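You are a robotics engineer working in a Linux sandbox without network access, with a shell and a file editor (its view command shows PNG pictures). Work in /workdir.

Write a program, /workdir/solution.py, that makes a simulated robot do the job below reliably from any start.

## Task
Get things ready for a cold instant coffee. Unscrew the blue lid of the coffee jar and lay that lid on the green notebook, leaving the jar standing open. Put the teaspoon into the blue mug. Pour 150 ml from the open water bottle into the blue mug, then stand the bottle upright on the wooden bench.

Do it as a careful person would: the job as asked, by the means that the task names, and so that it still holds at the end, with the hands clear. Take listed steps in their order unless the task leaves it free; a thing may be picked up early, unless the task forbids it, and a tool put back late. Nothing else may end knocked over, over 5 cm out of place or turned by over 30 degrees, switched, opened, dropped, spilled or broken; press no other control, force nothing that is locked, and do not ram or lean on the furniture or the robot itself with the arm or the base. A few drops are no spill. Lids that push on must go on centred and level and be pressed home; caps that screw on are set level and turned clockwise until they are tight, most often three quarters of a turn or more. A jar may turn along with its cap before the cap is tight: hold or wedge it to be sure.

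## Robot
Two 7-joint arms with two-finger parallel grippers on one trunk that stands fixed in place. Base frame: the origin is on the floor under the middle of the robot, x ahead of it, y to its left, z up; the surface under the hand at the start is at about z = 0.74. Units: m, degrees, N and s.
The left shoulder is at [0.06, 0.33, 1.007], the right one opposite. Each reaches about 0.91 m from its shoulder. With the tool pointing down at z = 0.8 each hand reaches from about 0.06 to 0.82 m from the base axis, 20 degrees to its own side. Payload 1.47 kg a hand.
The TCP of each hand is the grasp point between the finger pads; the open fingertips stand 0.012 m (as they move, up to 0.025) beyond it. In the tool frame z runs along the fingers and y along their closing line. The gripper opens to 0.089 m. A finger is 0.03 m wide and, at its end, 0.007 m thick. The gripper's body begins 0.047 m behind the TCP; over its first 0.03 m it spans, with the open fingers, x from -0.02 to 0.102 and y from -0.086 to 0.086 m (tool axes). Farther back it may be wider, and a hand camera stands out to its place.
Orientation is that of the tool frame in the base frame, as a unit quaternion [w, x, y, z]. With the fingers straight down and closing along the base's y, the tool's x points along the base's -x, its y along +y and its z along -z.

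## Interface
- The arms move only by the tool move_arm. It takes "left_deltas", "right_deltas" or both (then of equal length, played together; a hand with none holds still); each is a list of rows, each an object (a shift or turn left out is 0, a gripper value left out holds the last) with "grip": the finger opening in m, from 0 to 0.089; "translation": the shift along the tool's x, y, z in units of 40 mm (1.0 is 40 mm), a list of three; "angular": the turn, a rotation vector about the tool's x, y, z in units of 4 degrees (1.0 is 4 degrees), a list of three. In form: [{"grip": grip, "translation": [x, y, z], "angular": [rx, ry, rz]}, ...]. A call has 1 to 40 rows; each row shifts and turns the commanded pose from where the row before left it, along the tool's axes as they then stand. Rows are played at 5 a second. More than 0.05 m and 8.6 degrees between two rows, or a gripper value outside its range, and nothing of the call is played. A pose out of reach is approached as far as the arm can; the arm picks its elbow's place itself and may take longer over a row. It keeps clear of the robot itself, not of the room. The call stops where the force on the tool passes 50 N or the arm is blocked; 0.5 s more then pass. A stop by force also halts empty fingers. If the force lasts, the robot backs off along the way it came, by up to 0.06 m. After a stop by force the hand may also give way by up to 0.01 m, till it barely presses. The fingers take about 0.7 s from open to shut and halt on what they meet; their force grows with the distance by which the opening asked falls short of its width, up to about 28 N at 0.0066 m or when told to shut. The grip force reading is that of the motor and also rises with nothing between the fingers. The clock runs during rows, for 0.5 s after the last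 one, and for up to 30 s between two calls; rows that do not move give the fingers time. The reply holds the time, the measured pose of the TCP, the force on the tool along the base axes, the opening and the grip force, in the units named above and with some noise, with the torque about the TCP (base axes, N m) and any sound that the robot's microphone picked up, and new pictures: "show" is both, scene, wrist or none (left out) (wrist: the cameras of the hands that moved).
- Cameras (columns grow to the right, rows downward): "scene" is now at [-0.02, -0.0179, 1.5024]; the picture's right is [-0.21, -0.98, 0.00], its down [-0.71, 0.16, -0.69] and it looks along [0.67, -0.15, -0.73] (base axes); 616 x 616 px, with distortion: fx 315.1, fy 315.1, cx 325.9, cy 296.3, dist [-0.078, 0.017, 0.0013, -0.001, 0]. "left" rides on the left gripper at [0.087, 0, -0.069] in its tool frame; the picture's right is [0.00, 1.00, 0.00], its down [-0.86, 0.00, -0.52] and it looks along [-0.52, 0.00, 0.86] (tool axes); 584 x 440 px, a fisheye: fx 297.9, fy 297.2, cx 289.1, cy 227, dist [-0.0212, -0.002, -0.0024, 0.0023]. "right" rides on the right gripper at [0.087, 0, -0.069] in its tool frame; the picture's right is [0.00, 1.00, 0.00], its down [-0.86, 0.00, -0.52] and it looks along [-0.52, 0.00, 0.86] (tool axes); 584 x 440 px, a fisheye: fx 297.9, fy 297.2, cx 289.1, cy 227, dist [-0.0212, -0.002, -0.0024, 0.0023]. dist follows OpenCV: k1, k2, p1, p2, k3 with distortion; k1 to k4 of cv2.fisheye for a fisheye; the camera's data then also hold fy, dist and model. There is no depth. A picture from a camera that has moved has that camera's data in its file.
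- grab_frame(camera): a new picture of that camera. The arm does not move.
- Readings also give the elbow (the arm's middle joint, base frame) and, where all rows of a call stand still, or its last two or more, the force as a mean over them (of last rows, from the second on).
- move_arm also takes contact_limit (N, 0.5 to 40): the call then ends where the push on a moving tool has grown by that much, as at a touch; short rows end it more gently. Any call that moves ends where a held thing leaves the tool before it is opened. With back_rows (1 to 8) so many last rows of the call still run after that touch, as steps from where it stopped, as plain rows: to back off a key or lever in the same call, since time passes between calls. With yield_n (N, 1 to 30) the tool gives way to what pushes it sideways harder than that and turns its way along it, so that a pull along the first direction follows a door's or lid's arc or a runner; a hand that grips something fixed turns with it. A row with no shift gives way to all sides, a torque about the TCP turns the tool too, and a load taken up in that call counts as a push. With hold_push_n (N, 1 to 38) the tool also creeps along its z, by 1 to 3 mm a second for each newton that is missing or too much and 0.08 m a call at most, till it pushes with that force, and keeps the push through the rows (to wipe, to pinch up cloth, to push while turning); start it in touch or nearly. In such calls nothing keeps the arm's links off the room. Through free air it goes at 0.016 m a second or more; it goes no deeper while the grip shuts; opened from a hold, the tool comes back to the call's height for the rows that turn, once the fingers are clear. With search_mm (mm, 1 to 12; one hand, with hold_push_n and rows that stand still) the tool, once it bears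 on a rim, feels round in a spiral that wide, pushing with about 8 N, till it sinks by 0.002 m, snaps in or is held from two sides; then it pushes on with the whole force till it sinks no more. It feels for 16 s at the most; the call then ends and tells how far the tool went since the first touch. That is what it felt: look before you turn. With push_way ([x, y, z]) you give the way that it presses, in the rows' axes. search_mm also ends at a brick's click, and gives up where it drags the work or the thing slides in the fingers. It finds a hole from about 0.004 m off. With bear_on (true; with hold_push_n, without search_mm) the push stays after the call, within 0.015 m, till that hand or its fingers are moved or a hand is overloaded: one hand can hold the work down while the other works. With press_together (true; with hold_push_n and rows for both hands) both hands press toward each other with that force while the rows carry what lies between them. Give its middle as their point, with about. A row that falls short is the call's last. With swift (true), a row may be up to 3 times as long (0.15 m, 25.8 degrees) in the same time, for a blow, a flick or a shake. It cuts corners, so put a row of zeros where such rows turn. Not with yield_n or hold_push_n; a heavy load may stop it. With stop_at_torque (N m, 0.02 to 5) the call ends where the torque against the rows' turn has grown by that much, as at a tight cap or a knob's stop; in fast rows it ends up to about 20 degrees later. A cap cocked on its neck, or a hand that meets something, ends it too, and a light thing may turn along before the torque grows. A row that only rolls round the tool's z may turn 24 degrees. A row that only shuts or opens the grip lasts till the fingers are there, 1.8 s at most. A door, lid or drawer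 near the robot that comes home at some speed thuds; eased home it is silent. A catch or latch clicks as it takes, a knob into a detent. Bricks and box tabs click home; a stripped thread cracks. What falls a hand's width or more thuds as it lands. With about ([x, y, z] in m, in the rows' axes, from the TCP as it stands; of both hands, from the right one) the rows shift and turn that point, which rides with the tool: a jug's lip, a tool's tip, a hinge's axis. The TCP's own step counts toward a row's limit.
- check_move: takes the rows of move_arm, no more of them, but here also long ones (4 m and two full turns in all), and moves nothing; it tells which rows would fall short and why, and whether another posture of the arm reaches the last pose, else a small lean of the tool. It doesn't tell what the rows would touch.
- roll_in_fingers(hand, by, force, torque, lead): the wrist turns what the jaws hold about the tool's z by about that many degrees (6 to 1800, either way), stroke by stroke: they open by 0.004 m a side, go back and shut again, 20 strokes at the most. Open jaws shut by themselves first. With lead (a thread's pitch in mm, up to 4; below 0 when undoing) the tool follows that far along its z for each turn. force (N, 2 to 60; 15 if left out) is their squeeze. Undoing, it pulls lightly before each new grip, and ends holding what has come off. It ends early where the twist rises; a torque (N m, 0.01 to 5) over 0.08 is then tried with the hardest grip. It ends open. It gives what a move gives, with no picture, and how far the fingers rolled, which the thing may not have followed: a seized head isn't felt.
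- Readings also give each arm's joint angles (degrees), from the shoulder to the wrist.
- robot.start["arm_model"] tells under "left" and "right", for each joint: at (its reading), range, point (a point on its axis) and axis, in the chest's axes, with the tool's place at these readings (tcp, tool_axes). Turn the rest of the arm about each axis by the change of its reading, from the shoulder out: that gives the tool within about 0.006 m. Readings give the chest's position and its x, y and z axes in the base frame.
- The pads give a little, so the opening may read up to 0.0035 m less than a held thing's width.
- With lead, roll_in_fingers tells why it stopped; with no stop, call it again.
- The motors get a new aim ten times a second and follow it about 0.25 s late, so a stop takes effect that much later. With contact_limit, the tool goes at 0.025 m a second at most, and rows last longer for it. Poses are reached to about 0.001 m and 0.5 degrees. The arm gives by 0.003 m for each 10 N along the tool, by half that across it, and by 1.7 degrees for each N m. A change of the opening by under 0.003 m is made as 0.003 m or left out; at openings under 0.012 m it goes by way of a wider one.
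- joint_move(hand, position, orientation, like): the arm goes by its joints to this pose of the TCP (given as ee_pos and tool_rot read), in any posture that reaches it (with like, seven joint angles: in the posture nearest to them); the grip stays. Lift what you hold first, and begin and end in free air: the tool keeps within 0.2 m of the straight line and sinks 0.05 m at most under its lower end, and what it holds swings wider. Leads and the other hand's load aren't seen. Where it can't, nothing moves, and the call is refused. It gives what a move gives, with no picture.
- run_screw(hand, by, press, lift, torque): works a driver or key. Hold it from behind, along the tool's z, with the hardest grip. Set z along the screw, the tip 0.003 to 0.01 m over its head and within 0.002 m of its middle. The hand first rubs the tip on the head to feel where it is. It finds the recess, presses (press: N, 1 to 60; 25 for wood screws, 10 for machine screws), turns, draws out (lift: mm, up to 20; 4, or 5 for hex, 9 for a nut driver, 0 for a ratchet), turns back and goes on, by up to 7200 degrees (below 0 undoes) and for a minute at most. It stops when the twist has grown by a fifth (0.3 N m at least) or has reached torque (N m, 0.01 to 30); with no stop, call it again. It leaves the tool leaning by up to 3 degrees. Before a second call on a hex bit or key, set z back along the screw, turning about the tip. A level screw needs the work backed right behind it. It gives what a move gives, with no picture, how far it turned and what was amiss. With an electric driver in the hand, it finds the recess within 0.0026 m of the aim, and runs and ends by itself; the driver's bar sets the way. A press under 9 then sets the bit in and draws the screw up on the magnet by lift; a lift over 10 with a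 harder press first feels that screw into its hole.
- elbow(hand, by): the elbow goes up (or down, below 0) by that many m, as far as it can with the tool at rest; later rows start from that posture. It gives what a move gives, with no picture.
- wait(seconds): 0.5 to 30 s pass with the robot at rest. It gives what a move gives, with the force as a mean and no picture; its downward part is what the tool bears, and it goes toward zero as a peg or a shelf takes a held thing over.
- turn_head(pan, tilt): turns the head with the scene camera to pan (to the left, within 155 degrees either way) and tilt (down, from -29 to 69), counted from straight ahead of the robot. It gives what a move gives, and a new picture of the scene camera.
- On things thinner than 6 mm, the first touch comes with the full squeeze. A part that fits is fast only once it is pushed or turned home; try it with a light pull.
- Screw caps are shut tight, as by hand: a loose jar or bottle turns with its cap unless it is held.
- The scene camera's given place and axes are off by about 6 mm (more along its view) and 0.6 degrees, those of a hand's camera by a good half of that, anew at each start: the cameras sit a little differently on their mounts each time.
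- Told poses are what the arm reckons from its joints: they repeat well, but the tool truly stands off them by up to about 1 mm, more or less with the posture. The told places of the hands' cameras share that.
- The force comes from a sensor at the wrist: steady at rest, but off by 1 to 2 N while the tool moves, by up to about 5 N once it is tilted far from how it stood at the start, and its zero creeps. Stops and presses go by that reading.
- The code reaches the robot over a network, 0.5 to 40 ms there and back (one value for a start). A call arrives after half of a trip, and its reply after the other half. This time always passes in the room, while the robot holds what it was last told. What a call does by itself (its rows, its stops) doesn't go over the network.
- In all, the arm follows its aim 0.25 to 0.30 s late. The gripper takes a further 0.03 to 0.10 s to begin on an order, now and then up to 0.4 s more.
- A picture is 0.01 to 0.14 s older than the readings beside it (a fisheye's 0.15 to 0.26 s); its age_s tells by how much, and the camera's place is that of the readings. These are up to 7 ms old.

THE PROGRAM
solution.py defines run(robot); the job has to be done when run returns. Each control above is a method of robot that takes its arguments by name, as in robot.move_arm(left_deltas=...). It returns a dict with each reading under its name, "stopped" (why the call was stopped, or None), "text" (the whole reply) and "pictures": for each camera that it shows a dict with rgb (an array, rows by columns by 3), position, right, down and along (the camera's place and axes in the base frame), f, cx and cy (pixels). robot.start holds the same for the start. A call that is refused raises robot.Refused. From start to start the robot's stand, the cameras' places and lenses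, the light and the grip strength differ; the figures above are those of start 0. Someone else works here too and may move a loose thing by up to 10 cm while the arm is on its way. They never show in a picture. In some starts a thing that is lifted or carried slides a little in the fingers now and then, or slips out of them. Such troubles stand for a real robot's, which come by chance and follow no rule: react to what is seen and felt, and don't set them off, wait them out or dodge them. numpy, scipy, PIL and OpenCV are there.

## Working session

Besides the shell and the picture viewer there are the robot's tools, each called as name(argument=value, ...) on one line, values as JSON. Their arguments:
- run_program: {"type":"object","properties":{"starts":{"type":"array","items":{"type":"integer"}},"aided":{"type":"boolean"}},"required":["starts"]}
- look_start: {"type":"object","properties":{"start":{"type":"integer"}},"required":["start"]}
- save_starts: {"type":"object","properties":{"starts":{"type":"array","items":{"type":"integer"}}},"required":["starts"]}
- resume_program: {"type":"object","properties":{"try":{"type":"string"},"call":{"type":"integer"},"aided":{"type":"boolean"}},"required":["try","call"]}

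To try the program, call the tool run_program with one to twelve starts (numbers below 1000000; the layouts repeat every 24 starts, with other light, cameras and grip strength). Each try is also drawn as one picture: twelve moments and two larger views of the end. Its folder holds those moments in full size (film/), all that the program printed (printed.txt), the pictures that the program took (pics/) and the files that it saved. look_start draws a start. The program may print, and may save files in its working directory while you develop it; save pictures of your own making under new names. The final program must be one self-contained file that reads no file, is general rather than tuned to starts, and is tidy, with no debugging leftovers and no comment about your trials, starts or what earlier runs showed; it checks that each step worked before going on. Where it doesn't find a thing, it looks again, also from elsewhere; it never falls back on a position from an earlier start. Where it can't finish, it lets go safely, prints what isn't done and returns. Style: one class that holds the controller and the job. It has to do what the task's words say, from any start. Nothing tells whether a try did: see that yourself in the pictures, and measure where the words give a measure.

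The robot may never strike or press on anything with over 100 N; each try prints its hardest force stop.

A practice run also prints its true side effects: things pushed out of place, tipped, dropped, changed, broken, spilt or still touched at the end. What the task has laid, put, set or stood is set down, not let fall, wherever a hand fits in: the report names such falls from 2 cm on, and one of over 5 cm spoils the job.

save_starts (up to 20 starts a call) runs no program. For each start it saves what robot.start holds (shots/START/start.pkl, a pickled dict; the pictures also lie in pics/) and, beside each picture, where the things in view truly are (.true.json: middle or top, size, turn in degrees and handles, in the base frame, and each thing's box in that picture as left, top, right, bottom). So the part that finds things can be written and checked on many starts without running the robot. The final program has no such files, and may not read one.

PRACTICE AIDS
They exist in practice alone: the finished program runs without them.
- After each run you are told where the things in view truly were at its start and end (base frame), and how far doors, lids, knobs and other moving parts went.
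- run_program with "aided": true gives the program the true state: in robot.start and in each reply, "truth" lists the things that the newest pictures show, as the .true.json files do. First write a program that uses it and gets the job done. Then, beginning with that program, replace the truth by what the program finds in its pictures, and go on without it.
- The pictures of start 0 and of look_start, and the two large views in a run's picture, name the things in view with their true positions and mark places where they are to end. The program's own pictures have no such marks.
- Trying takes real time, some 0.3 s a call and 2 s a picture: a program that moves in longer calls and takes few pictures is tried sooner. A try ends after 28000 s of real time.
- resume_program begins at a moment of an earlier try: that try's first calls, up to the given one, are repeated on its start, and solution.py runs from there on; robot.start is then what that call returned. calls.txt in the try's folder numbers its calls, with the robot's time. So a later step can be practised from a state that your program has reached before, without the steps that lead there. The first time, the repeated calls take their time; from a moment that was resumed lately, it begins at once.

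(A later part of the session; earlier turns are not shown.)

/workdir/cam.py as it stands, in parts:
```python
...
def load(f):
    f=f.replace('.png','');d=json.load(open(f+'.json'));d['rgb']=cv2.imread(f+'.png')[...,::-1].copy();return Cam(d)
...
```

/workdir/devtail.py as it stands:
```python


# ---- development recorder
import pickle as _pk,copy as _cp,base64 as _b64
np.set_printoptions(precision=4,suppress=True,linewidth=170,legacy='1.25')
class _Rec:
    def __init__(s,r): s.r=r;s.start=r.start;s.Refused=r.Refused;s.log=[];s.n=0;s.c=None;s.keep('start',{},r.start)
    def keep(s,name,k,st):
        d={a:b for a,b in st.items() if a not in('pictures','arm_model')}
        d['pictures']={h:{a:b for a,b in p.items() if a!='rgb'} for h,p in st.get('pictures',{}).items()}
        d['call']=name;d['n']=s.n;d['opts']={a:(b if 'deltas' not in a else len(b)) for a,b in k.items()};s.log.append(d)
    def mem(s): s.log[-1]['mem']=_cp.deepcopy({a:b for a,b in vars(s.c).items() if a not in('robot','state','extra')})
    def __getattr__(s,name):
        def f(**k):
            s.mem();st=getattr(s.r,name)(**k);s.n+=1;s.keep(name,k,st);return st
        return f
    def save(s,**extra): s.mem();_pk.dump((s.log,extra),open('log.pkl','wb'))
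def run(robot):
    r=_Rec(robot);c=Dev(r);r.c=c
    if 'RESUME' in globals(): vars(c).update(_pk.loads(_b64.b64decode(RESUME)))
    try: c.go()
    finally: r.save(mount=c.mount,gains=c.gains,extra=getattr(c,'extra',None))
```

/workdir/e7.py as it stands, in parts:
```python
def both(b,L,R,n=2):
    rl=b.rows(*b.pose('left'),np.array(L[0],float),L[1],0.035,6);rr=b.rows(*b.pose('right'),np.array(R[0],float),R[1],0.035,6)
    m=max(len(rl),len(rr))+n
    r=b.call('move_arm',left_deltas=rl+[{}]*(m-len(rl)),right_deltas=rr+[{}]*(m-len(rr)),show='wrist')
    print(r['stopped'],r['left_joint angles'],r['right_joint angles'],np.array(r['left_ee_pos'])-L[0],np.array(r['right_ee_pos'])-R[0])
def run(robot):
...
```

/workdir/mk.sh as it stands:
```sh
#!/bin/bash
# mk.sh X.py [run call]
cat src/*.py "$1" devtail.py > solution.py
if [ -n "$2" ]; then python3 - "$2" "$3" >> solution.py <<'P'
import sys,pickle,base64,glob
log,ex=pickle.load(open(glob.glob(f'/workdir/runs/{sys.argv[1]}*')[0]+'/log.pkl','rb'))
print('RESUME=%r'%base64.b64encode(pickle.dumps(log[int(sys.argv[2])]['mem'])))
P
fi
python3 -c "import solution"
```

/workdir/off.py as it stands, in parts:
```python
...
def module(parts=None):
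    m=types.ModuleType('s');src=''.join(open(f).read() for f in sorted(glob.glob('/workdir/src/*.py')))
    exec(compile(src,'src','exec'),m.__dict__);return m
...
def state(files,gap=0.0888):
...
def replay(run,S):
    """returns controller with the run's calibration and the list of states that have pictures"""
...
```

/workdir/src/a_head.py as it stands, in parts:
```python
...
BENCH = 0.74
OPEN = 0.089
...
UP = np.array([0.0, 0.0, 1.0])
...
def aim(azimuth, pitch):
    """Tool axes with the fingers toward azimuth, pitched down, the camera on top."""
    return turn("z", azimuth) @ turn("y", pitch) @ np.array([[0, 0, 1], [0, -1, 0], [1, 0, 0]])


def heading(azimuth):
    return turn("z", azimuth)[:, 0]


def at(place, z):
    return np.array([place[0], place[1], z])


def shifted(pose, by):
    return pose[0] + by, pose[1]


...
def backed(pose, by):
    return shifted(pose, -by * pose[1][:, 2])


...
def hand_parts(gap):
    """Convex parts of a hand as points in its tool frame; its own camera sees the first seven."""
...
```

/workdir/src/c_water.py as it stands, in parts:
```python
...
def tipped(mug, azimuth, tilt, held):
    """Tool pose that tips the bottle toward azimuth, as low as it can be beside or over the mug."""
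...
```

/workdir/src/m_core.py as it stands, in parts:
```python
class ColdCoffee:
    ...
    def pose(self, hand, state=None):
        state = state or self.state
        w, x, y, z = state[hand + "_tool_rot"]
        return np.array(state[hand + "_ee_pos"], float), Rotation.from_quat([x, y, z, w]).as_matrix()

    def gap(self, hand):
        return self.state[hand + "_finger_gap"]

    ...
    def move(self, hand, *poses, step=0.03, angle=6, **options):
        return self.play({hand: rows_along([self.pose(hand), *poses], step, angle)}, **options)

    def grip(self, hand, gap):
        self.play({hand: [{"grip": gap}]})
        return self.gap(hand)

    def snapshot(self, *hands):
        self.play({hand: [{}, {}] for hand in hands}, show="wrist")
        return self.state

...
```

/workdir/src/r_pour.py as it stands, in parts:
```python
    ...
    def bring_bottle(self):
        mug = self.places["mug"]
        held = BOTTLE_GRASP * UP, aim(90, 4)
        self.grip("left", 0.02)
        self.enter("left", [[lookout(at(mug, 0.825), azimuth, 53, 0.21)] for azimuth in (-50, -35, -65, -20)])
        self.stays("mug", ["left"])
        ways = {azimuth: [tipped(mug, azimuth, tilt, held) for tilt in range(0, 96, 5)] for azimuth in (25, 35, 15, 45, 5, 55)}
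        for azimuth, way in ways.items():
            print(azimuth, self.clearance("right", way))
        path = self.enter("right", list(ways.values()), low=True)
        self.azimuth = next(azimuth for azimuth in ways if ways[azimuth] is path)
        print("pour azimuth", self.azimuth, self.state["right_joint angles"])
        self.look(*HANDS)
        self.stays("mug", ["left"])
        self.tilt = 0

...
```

View /workdir/v/a.png

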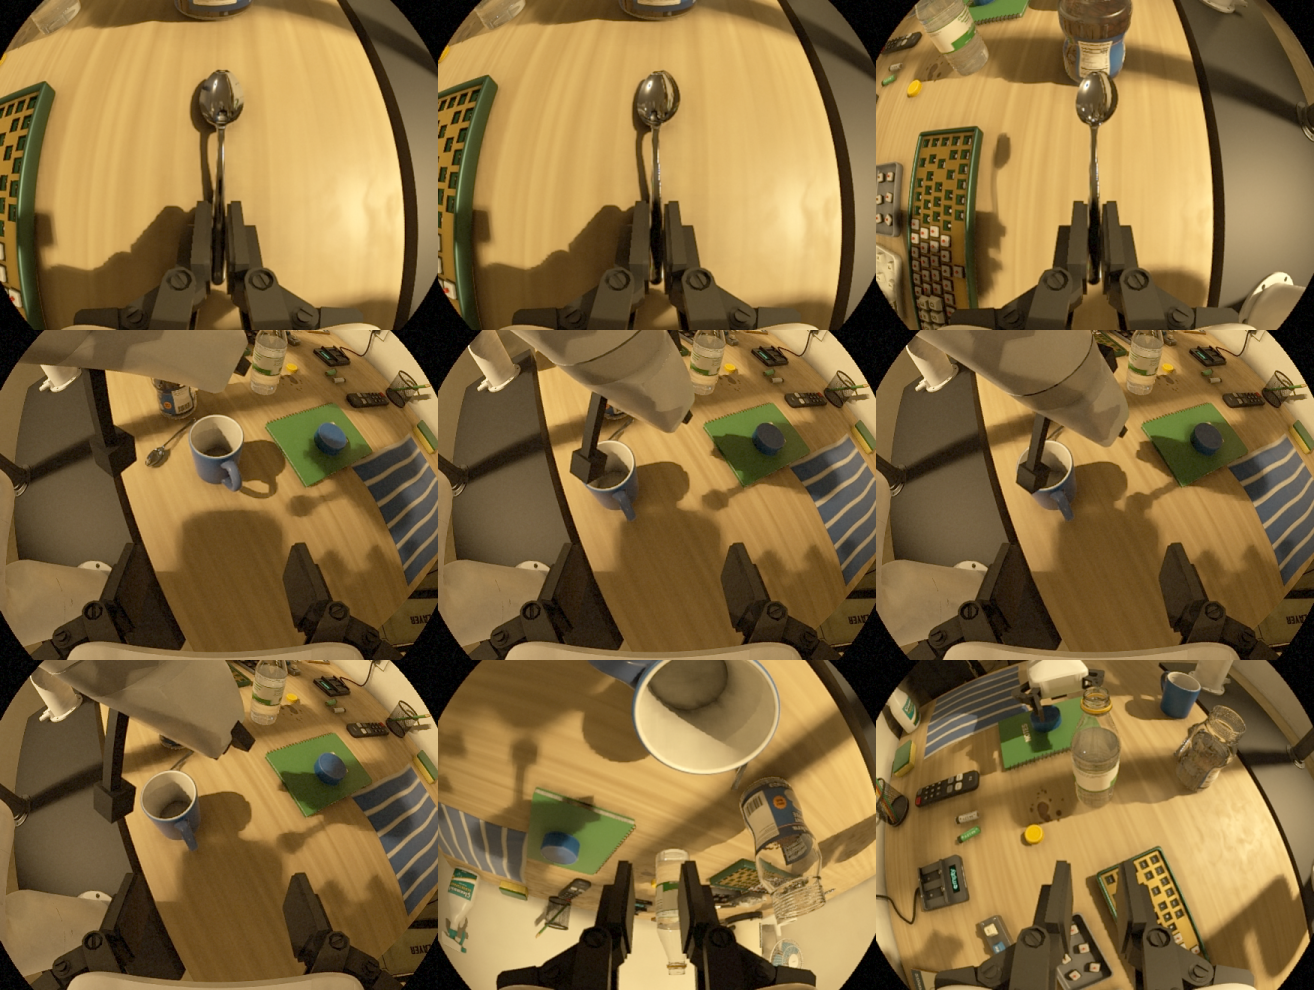

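```bash
cd /workdir && cat > x6.py <<'E'

class Dev(ColdCoffee):
    def rel(s,h,name):
        s.snapshot(h);p,R=s.pose(h)
        t=[t for t in s.state['truth'] if t['name']==name]
        if not t: print(' unseen',s.state['time']);return None
        t=t[0];print(name,s.state['time'],'tcp',p,'rel mm',np.round((np.array(t['centre'])-p)*1000),t['yaw'],t['tilt'],t['foot_top_z'],'gap',s.gap(h))
        return t
    def go(s):
        T={t['name']:t for t in s.state['truth']}
        B=np.array(T['coffee jar']['centre'][:2])+[0.2,-0.02]
        s.move('right',(at(B+[0,-0.14],1.0),aim(90,40)),(at(B+[0,-0.11],0.858),aim(90,4)))
        B=np.array(s.rel('right','water bottle')['centre'][:2])
        for k in range(2):
            s.grip('right',OPEN)
            B=np.array(s.rel('right','water bottle')['centre'][:2])
            s.move('right',(at(B,0.85),aim(90,4)),step=0.01,contact_limit=5);s.grip('right',0)
            s.rel('right','water bottle')
            print(s.move('right',(at(B,0.885),aim(90,4)),step=0.005))
            for i in range(7):
                s.rel('right','water bottle')
                if s.gap('right')<0.05:break
                r=s.move('right',(at(B+[-0.06,-0.13],0.89),aim(90,4)),(at(B,0.885),aim(90,4)),step=0.012)
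                if r:print(r[:70])
            else:
                s.move('right',(at(B,0.84),aim(90,4)),step=0.002,contact_limit=4)
        s.grip('right',OPEN);s.move('right',backed(s.pose('right'),0.11),(at(B+[0,-0.2],1.05),aim(90,40)))
        J=np.array(T['coffee jar']['centre'][:2]);P=J+[-0.01,0.219]
        s.grip('left',0.036)
        for k in range(4):
            tool=aim(-90,45)
            s.move('left',(at(P,0.88),tool));t=s.rel('left','teaspoon')
            P=np.array(t['centre'][:2])-0.039*heading(t['yaw'])[:2];tool=aim(t['yaw'],45)
            pinch=at(P,BENCH+0.006)-tool@[-0.015,0,0.025],tool
            s.move('left',pinch);s.move('left',shifted(pinch,-0.014*UP),step=0.001,contact_limit=3)
            s.move('left',shifted(s.pose('left'),0.001*UP));s.grip('left',0);q=s.pose('left');s.rel('left','teaspoon')
            print(s.move('left',shifted(q,0.03*UP),step=0.005))
            for i in range(4):
                s.rel('left','teaspoon')
                if s.gap('left')<0.003:break
                r=s.move('left',shifted(q,np.array([0.03,0.05,0.06])),shifted(q,0.03*UP),step=0.01)
                if r:print(r[:70])
            else:
                s.move('left',shifted(q,0.002*UP),step=0.005)
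            s.grip('left',0.036)
E
./mk.sh x6.py
```

```text
(no output)
```

run_program(starts=[0], aided=true)

```text
start 0: the program ran to its end; ended at 219 s after 105 calls; force stops 0; side effects: none; picture: runs/017_start0/film.png
truly, at the start (base frame, m): coffee jar middle [0.34, -0.03, 0.821], turned -90.0 degrees; teaspoon middle [0.33, 0.15, 0.747], turned -90.0 degrees; mug middle [0.35, -0.218, 0.787], turned -90.0 degrees; water bottle middle [0.54, -0.05, 0.846], turned -90.0 degrees; work bench top [0.735, 0.17, 0.74], turned -90.0 degrees; lid middle [0.34, -0.03, 0.893], turned -90.0 degrees; half-built keyboard middle [0.525, 0.24, 0.75], turned -87.0 degrees; letter keycap middle [0.521, 0.311, 0.768], turned -90.0 degrees; letter keycap middle [0.52, 0.33, 0.768], turned -90.0 degrees; letter keycap middle [0.54, 0.317, 0.768], turned -90.0 degrees; letter keycap middle [0.519, 0.349, 0.768], turned -90.0 degrees; letter keycap middle [0.539, 0.336, 0.768], turned -90.0 degrees; letter keycap middle [0.538, 0.355, 0.768], turned -90.0 degrees; red key switch middle [0.642, 0.185, 0.749], turned -96.0 degrees; red key switch middle [0.648, 0.153, 0.749], turned -85.0 degrees; notebook middle [0.58, -0.23, 0.747], turned -90.0 degrees
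truly, at the end (base frame, m): coffee jar middle [0.34, -0.03, 0.821], turned -90.0 degrees; teaspoon middle [0.349, 0.187, 0.747], turned -91.0 degrees; mug middle [0.35, -0.218, 0.787], turned -90.0 degrees; water bottle middle [0.54, -0.05, 0.846], turned -89.0 degrees; work bench top [0.735, 0.17, 0.74], turned -90.0 degrees; switch stem middle [0.486, 0.259, 0.761], slid to -0.0 (shut 0.0, open 0.003); alt key socket middle [0.49, 0.19, 0.747], slid to -0.0 (shut 0.0, open 0.0); fn key socket middle [0.491, 0.172, 0.747], slid to -0.0 (shut 0.0, open 0.0); switch stem middle [0.506, 0.244, 0.761], slid to -0.0 (shut 0.0, open 0.003); switch stem middle [0.507, 0.225, 0.761], slid to -0.0 (shut 0.0, open 0.003); switch stem middle [0.505, 0.263, 0.761], slid to -0.0 (shut 0.0, open 0.003); switch stem middle [0.504, 0.282, 0.761], slid to -0.0 (shut 0.0, open 0.003); comma key socket middle [0.508, 0.206, 0.747], slid to -0.0 (shut 0.0, open 0.0); ctrl key socket middle [0.492, 0.153, 0.747], slid to -0.0 (shut 0.0, open 0.0); switch stem middle [0.503, 0.301, 0.761], slid to -0.0 (shut 0.0, open 0.003); dot key socket middle [0.509, 0.187, 0.747], slid to -0.0 (shut 0.0, open 0.0)
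truly, parts that move: channel down button slides from 0 (shut) to 2 (open) mm: -0 at the start, -0 to -0 on the way, -0 at the end; volume down button slides from 0 (shut) to 2 (open) mm: -0 at the start, -0 to -0 on the way, -0 at the end; channel up button slides from 0 (shut) to 2 (open) mm: -0 at the start, -0 to -0 on the way, -0 at the end; volume up button slides from 0 (shut) to 2 (open) mm: -0 at the start, -0 to -0 on the way, -0 at the end; channel nine button slides from 0 (shut) to 2 (open) mm: -0 at the start, -0 to -0 on the way, -0 at the end; alt key socket slides from 0 (shut) to 0 (open) mm: -0 at the start, -0 to -0 on the way, -0 at the end; switch stem slides from 0 (shut) to 3 (open) mm: -0 at the start, -0 to -0 on the way, -0 at the end; fn key socket slides from 0 (shut) to 0 (open) mm: -0 at the start, -0 to -0 on the way, -0 at the end
water bottle 93.6 tcp [ 0.5404 -0.0515  0.8847] rel mm [-0.  1. -7.] -89.0 0 [0.771, 0.984] gap 0.0633
water bottle 99.9 tcp [ 0.5399 -0.0517  0.8846] rel mm [ 0.  1. -7.] -88.0 0 [0.771, 0.984] gap 0.0633
water bottle 106.3 tcp [ 0.5402 -0.0517  0.8836] rel mm [-0.  1. -7.] -89.0 0 [0.77, 0.983] gap 0.0633
water bottle 112.6 tcp [ 0.5405 -0.0517  0.8847] rel mm [-0.  1. -7.] -89.0 0 [0.771, 0.984] gap 0.0633
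teaspoon 131.9 tcp [0.3297 0.1894 0.8797] rel mm [   0.  -39. -133.] -90.0 0 [0.74, 0.754] gap 0.0357
teaspoon 138.3 tcp [0.3305 0.1957 0.7691] rel mm [ -1. -46. -22.] -90.0 1 [0.74, 0.755] gap 0.0085
None
teaspoon 141.3 tcp [0.3305 0.1964 0.7988] rel mm [ -1. -46. -22.] -90.0 1 [0.77, 0.785] gap 0.0085
teaspoon 145.6 tcp [0.3302 0.1951 0.7985] rel mm [ -0. -46. -21.] -90.0 2 [0.769, 0.784] gap 0.0085
teaspoon 149.9 tcp [0.3299 0.1957 0.7991] rel mm [  0. -46. -22.] -91.0 2 [0.769, 0.785] gap 0.0085
teaspoon 154.2 tcp [0.3299 0.1952 0.7992] rel mm [  0. -46. -21.] -90.0 2 [0.77, 0.785] gap 0.0085
teaspoon 162.8 tcp [0.3304 0.1897 0.8801] rel mm [   1.  -40. -133.] -90.0 0 [0.74, 0.754] gap 0.0357
teaspoon 169.3 tcp [0.331  0.1952 0.7694] rel mm [  0. -45. -22.] -90.0 1 [0.74, 0.755] gap 0.0085
None
teaspoon 172.2 tcp [0.3305 0.1957 0.7984] rel mm [  1. -46. -22.] -90.0 1 [0.769, 0.784] gap 0.0085
stopped in row 7 (left hand): the held thing left the tool; the comman
teaspoon 174.9 tcp [0.3586 0.2404 0.8266] rel mm [-10. -53. -80.] -91.0 0 [0.74, 0.754] gap 0.0
teaspoon 178.2 tcp [0.3305 0.1893 0.8801] rel mm [  18.   -2. -133.] -91.0 0 [0.74, 0.754] gap 0.0361
teaspoon 184.8 tcp [0.3504 0.2325 0.7689] rel mm [ -1. -46. -22.] -91.0 3 [0.739, 0.755] gap 0.0085
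stopped in row 6 (left hand): the held thing left the tool; the commanded pose is now the measured one
teaspoon 187.3 tcp [0.3497 0.2328 0.7933] rel mm [ -1. -45. -46.] -91.0 5 [0.739, 0.755] gap 0.0
teaspoon 190.6 tcp [0.3499 0.2269 0.8796] rel mm [  -1.  -39. -133.] -91.0 5 [0.739, 0.755] gap 0.0361
teaspoon 197.3 tcp [0.3495 0.234  0.7689] rel mm [ -1. -46. -22.] -91.0 5 [0.739, 0.755] gap 0.0085
None
teaspoon 200.2 tcp [0.3494 0.2343 0.7983] rel mm [ -1. -46. -21.] -91.0 5 [0.768, 0.786] gap 0.0085
teaspoon 204.5 tcp [0.3493 0.2343 0.799 ] rel mm [ -0. -46. -22.] -91.0 5 [0.768, 0.786] gap 0.0085
teaspoon 208.8 tcp [0.3496 0.2344 0.7996] rel mm [ -2. -46. -22.] -91.0 5 [0.769, 0.786] gap 0.0085
teaspoon 213.1 tcp [0.3484 0.2342 0.7983] rel mm [ -0. -46. -21.] -91.0 5 [0.768, 0.785] gap 0.0085
```

```bash
cd /workdir && head -26 runs/017_start0/printed.txt | cut -c1-160; python3 - <<'E'
import pickle
log,ex=pickle.load(open('/workdir/runs/017_start0/log.pkl','rb'))
for st in log:
    if st.get('heard') or (st.get('stopped') and 'left the tool' in st['stopped']): print(st['n'],st['time'],st.get('heard'),st['stopped'])
E
```

```text
water bottle 6.3 tcp [ 0.5401 -0.1599  0.858 ] rel mm [ -0. 110. -12.] -90.0 0 [0.74, 0.953] gap 0.0888
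water bottle 8.1 tcp [ 0.5401 -0.1599  0.858 ] rel mm [ -0. 110. -12.] -90.0 0 [0.74, 0.953] gap 0.0888
water bottle 15.2 tcp [ 0.5398 -0.0499  0.8506] rel mm [ 0. -0. -5.] -90.0 0 [0.74, 0.953] gap 0.0633
None
water bottle 18.3 tcp [ 0.5399 -0.0501  0.8841] rel mm [ 0.  0. -4.] -90.0 1 [0.773, 0.987] gap 0.0633
water bottle 24.6 tcp [ 0.54   -0.0503  0.8847] rel mm [ 0. -1. -4.] -90.0 0 [0.774, 0.987] gap 0.0633
water bottle 30.9 tcp [ 0.5399 -0.0501  0.8852] rel mm [ 0.  0. -4.] -90.0 0 [0.774, 0.988] gap 0.0633
water bottle 37.2 tcp [ 0.54   -0.0503  0.8842] rel mm [ 0.  0. -4.] -90.0 1 [0.773, 0.987] gap 0.0633
water bottle 43.6 tcp [ 0.5395 -0.0502  0.8845] rel mm [-0.  0. -4.] -90.0 0 [0.774, 0.987] gap 0.0633
water bottle 49.9 tcp [ 0.5398 -0.05    0.8846] rel mm [ 0.  0. -5.] -90.0 0 [0.774, 0.987] gap 0.0633
water bottle 56.2 tcp [ 0.5406 -0.0504  0.8846] rel mm [ 0. -1. -5.] -90.0 0 [0.774, 0.987] gap 0.0633
water bottle 68.2 tcp [ 0.5403 -0.0505  0.8508] rel mm [-0. -0. -5.] -90.0 0 [0.74, 0.953] gap 0.0888
water bottle 71.5 tcp [ 0.5404 -0.0518  0.8497] rel mm [-0.  2. -3.] -90.0 0 [0.74, 0.953] gap 0.0637
None
water bottle 74.7 tcp [ 0.5402 -0.0504  0.8849] rel mm [-0.  1. -3.] -90.0 0 [0.775, 0.988] gap 0.0637
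water bottle 81.0 tcp [ 0.5395 -0.0518  0.8855] rel mm [-0.  1. -7.] -89.0 0 [0.772, 0.985] gap 0.0633
water bottle 87.3 tcp [ 0.5401 -0.0514  0.8844] rel mm [-0.  0. -7.] -88.0 1 [0.77, 0.984] gap 0.0633
water bottle 93.6 tcp [ 0.5404 -0.0515  0.8847] rel mm [-0.  1. -7.] -89.0 0 [0.771, 0.984] gap 0.0633
water bottle 99.9 tcp [ 0.5399 -0.0517  0.8846] rel mm [ 0.  1. -7.] -88.0 0 [0.771, 0.984] gap 0.0633
water bottle 106.3 tcp [ 0.5402 -0.0517  0.8836] rel mm [-0.  1. -7.] -89.0 0 [0.77, 0.983] gap 0.0633
water bottle 112.6 tcp [ 0.5405 -0.0517  0.8847] rel mm [-0.  1. -7.] -89.0 0 [0.771, 0.984] gap 0.0633
teaspoon 131.9 tcp [0.3297 0.1894 0.8797] rel mm [   0.  -39. -133.] -90.0 0 [0.74, 0.754] gap 0.0357
teaspoon 138.3 tcp [0.3305 0.1957 0.7691] rel mm [ -1. -46. -22.] -90.0 1 [0.74, 0.755] gap 0.0085
None
teaspoon 141.3 tcp [0.3305 0.1964 0.7988] rel mm [ -1. -46. -22.] -90.0 1 [0.77, 0.785] gap 0.0085
teaspoon 145.6 tcp [0.3302 0.1951 0.7985] rel mm [ -0. -46. -21.] -90.0 2 [0.769, 0.784] gap 0.0085
75 174.0 None stopped in row 7 (left hand): the held thing left the tool; the commanded pose is now the measured one
85 186.4 None stopped in row 6 (left hand): the held thing left the tool; the commanded pose is now the measured one
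```

```bash
cd /workdir && python3 - <<'E'
from off import *
S=module();c,sts=replay('runs/016_start5',S)
vars(c).update(c.log[122]['mem']);c.state=c.log[122]
mug=c.places['mug'];held=S.BOTTLE_GRASP*S.UP,S.aim(90,4)
print(c.shapes['mug'],c.pose('left')[0])
for az in (5,15,25,35,45):
    worst=[]
    for t in range(0,96,5):
        p,R=S.tipped(mug,az,t,held)
        for k,part in enumerate(S.hand_parts(0.0634)+c.load['right']):
            P=part@R.T+p
            for j,(x,y,r,top) in enumerate(c.shapes['mug']):
                worst.append((round(np.maximum(np.linalg.norm(P[:,:2]-mug-[x,y],axis=1)-r,P[:,2]-top).min(),4),t,k,j))
    print(az,sorted(worst)[:5])
for st in c.log[126:186:6]: print(st.get('right_joint angles'),st.get('right_elbow'),st.get('left_joint angles'))
E
```

```text
[(0, 0, 0.04, 0.835), (np.float64(1.0658141036401503e-17), np.float64(-0.048), 0.009, 0.826), (np.float64(1.2878587085651817e-17), np.float64(-0.058), 0.009, 0.826), (np.float64(1.532107773982716e-17), np.float64(-0.069), 0.009, 0.826), (np.float64(0.034641016151377546), np.float64(0.019999999999999997), 0.012, 0.875), (np.float64(0.047631397208144126), np.float64(0.027499999999999997), 0.012, 0.875)] [ 0.2719 -0.0545  0.8821]
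5 [(np.float64(0.0096), 75, 10, 0), (np.float64(0.0097), 80, 10, 0), (np.float64(0.0104), 85, 10, 0), (np.float64(0.0115), 65, 10, 0), (np.float64(0.0119), 90, 10, 0)]
15 [(np.float64(0.0068), 45, 2, 3), (np.float64(0.0082), 50, 2, 3), (np.float64(0.0094), 55, 2, 3), (np.float64(0.0096), 75, 10, 0), (np.float64(0.0097), 80, 10, 0)]
25 [(np.float64(-0.0024), 50, 2, 3), (np.float64(-0.0013), 55, 2, 3), (np.float64(0.0022), 50, 2, 2), (np.float64(0.0031), 45, 2, 2), (np.float64(0.0031), 45, 2, 3)]
35 [(np.float64(-0.0046), 55, 2, 3), (np.float64(-0.0041), 45, 2, 3), (np.float64(-0.0037), 50, 2, 3), (np.float64(-0.0031), 50, 2, 2), (np.float64(-0.0024), 55, 2, 2)]
45 [(np.float64(-0.0057), 45, 2, 2), (np.float64(-0.0056), 55, 2, 2), (np.float64(-0.0048), 60, 6, 3), (np.float64(-0.0043), 50, 2, 2), (np.float64(-0.0039), 60, 2, 2)]
[2.8, 7.6, -21.0, 163.9, 66.8, 92.0, -173.3] [0.148, -0.3448, 1.291] [-8.6, -54.0, 89.4, 152.6, 136.2, 22.2, -79.9]
[3.6, 19.8, -19.5, 158.5, 66.5, 95.2, -120.3] [0.2068, -0.338, 1.266] [-8.6, -54.0, 89.4, 152.6, 136.1, 22.2, -79.8]
[3.5, 21.2, -19.9, 158.6, 65.9, 95.9, -112.0] [0.2129, -0.3377, 1.262] [-8.6, -54.0, 89.4, 152.6, 136.1, 22.2, -79.8]
[3.7, 20.6, -20.1, 158.9, 65.7, 96.2, -107.9] [0.2099, -0.3392, 1.2641] [-8.6, -54.0, 89.4, 152.6, 136.1, 22.2, -79.8]
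[3.7, 20.7, -20.1, 159.0, 65.6, 96.4, -106.1] [0.21, -0.3381, 1.2641] [-8.6, -54.0, 89.4, 152.6, 136.1, 22.2, -79.8]
[3.8, 20.0, -20.4, 159.2, 65.5, 96.4, -103.6] [0.2068, -0.3391, 1.2651] [-8.6, -54.0, 89.4, 152.6, 136.1, 22.2, -79.8]
[3.7, 20.0, -20.5, 159.2, 65.3, 96.9, -101.9] [0.207, -0.339, 1.2661] [-8.6, -54.0, 89.4, 152.6, 136.1, 22.2, -79.8]
[3.8, 19.8, -20.6, 159.3, 65.2, 96.9, -99.9] [0.2061, -0.339, 1.2661] [-8.6, -54.0, 89.4, 152.6, 136.1, 22.2, -79.8]
[3.9, 19.5, -20.7, 159.1, 64.8, 97.1, -97.2] [0.205, -0.3391, 1.267] [-8.6, -54.0, 89.4, 152.6, 136.1, 22.2, -79.8]
[3.9, 19.4, -20.8, 159.1, 64.6, 97.5, -95.5] [0.205, -0.3388, 1.2669] [-8.6, -54.0, 89.4, 152.6, 136.1, 22.2, -79.8]
```

```bash
cd /workdir && python3 - <<'E'
from off import *
S=module();c,sts=replay('runs/016_start5',S)
by={st['n']:st for st in sts}
g=lambda st,h,b:cv2.resize((255*(st['pictures'][h]['rgb'][b[1]:b[3],b[0]:b[2]]/255)**0.55).astype(np.uint8)[...,::-1],(420,360),interpolation=cv2.INTER_CUBIC)
b=(222,80,362,200)
ims=[g(by[n],'left',b) for n in(140,164,168,172,176,180,182,184,187)]+[g(by[n],'right',(374,40,584,300)) for n in(130,184)]+[g(by[187],'right',(374,260,584,440))]
cv2.imwrite('v/a.png',np.vstack([np.hstack(ims[i:i+4]) for i in(0,4,8)]))
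E
```

```text
(no output)
```

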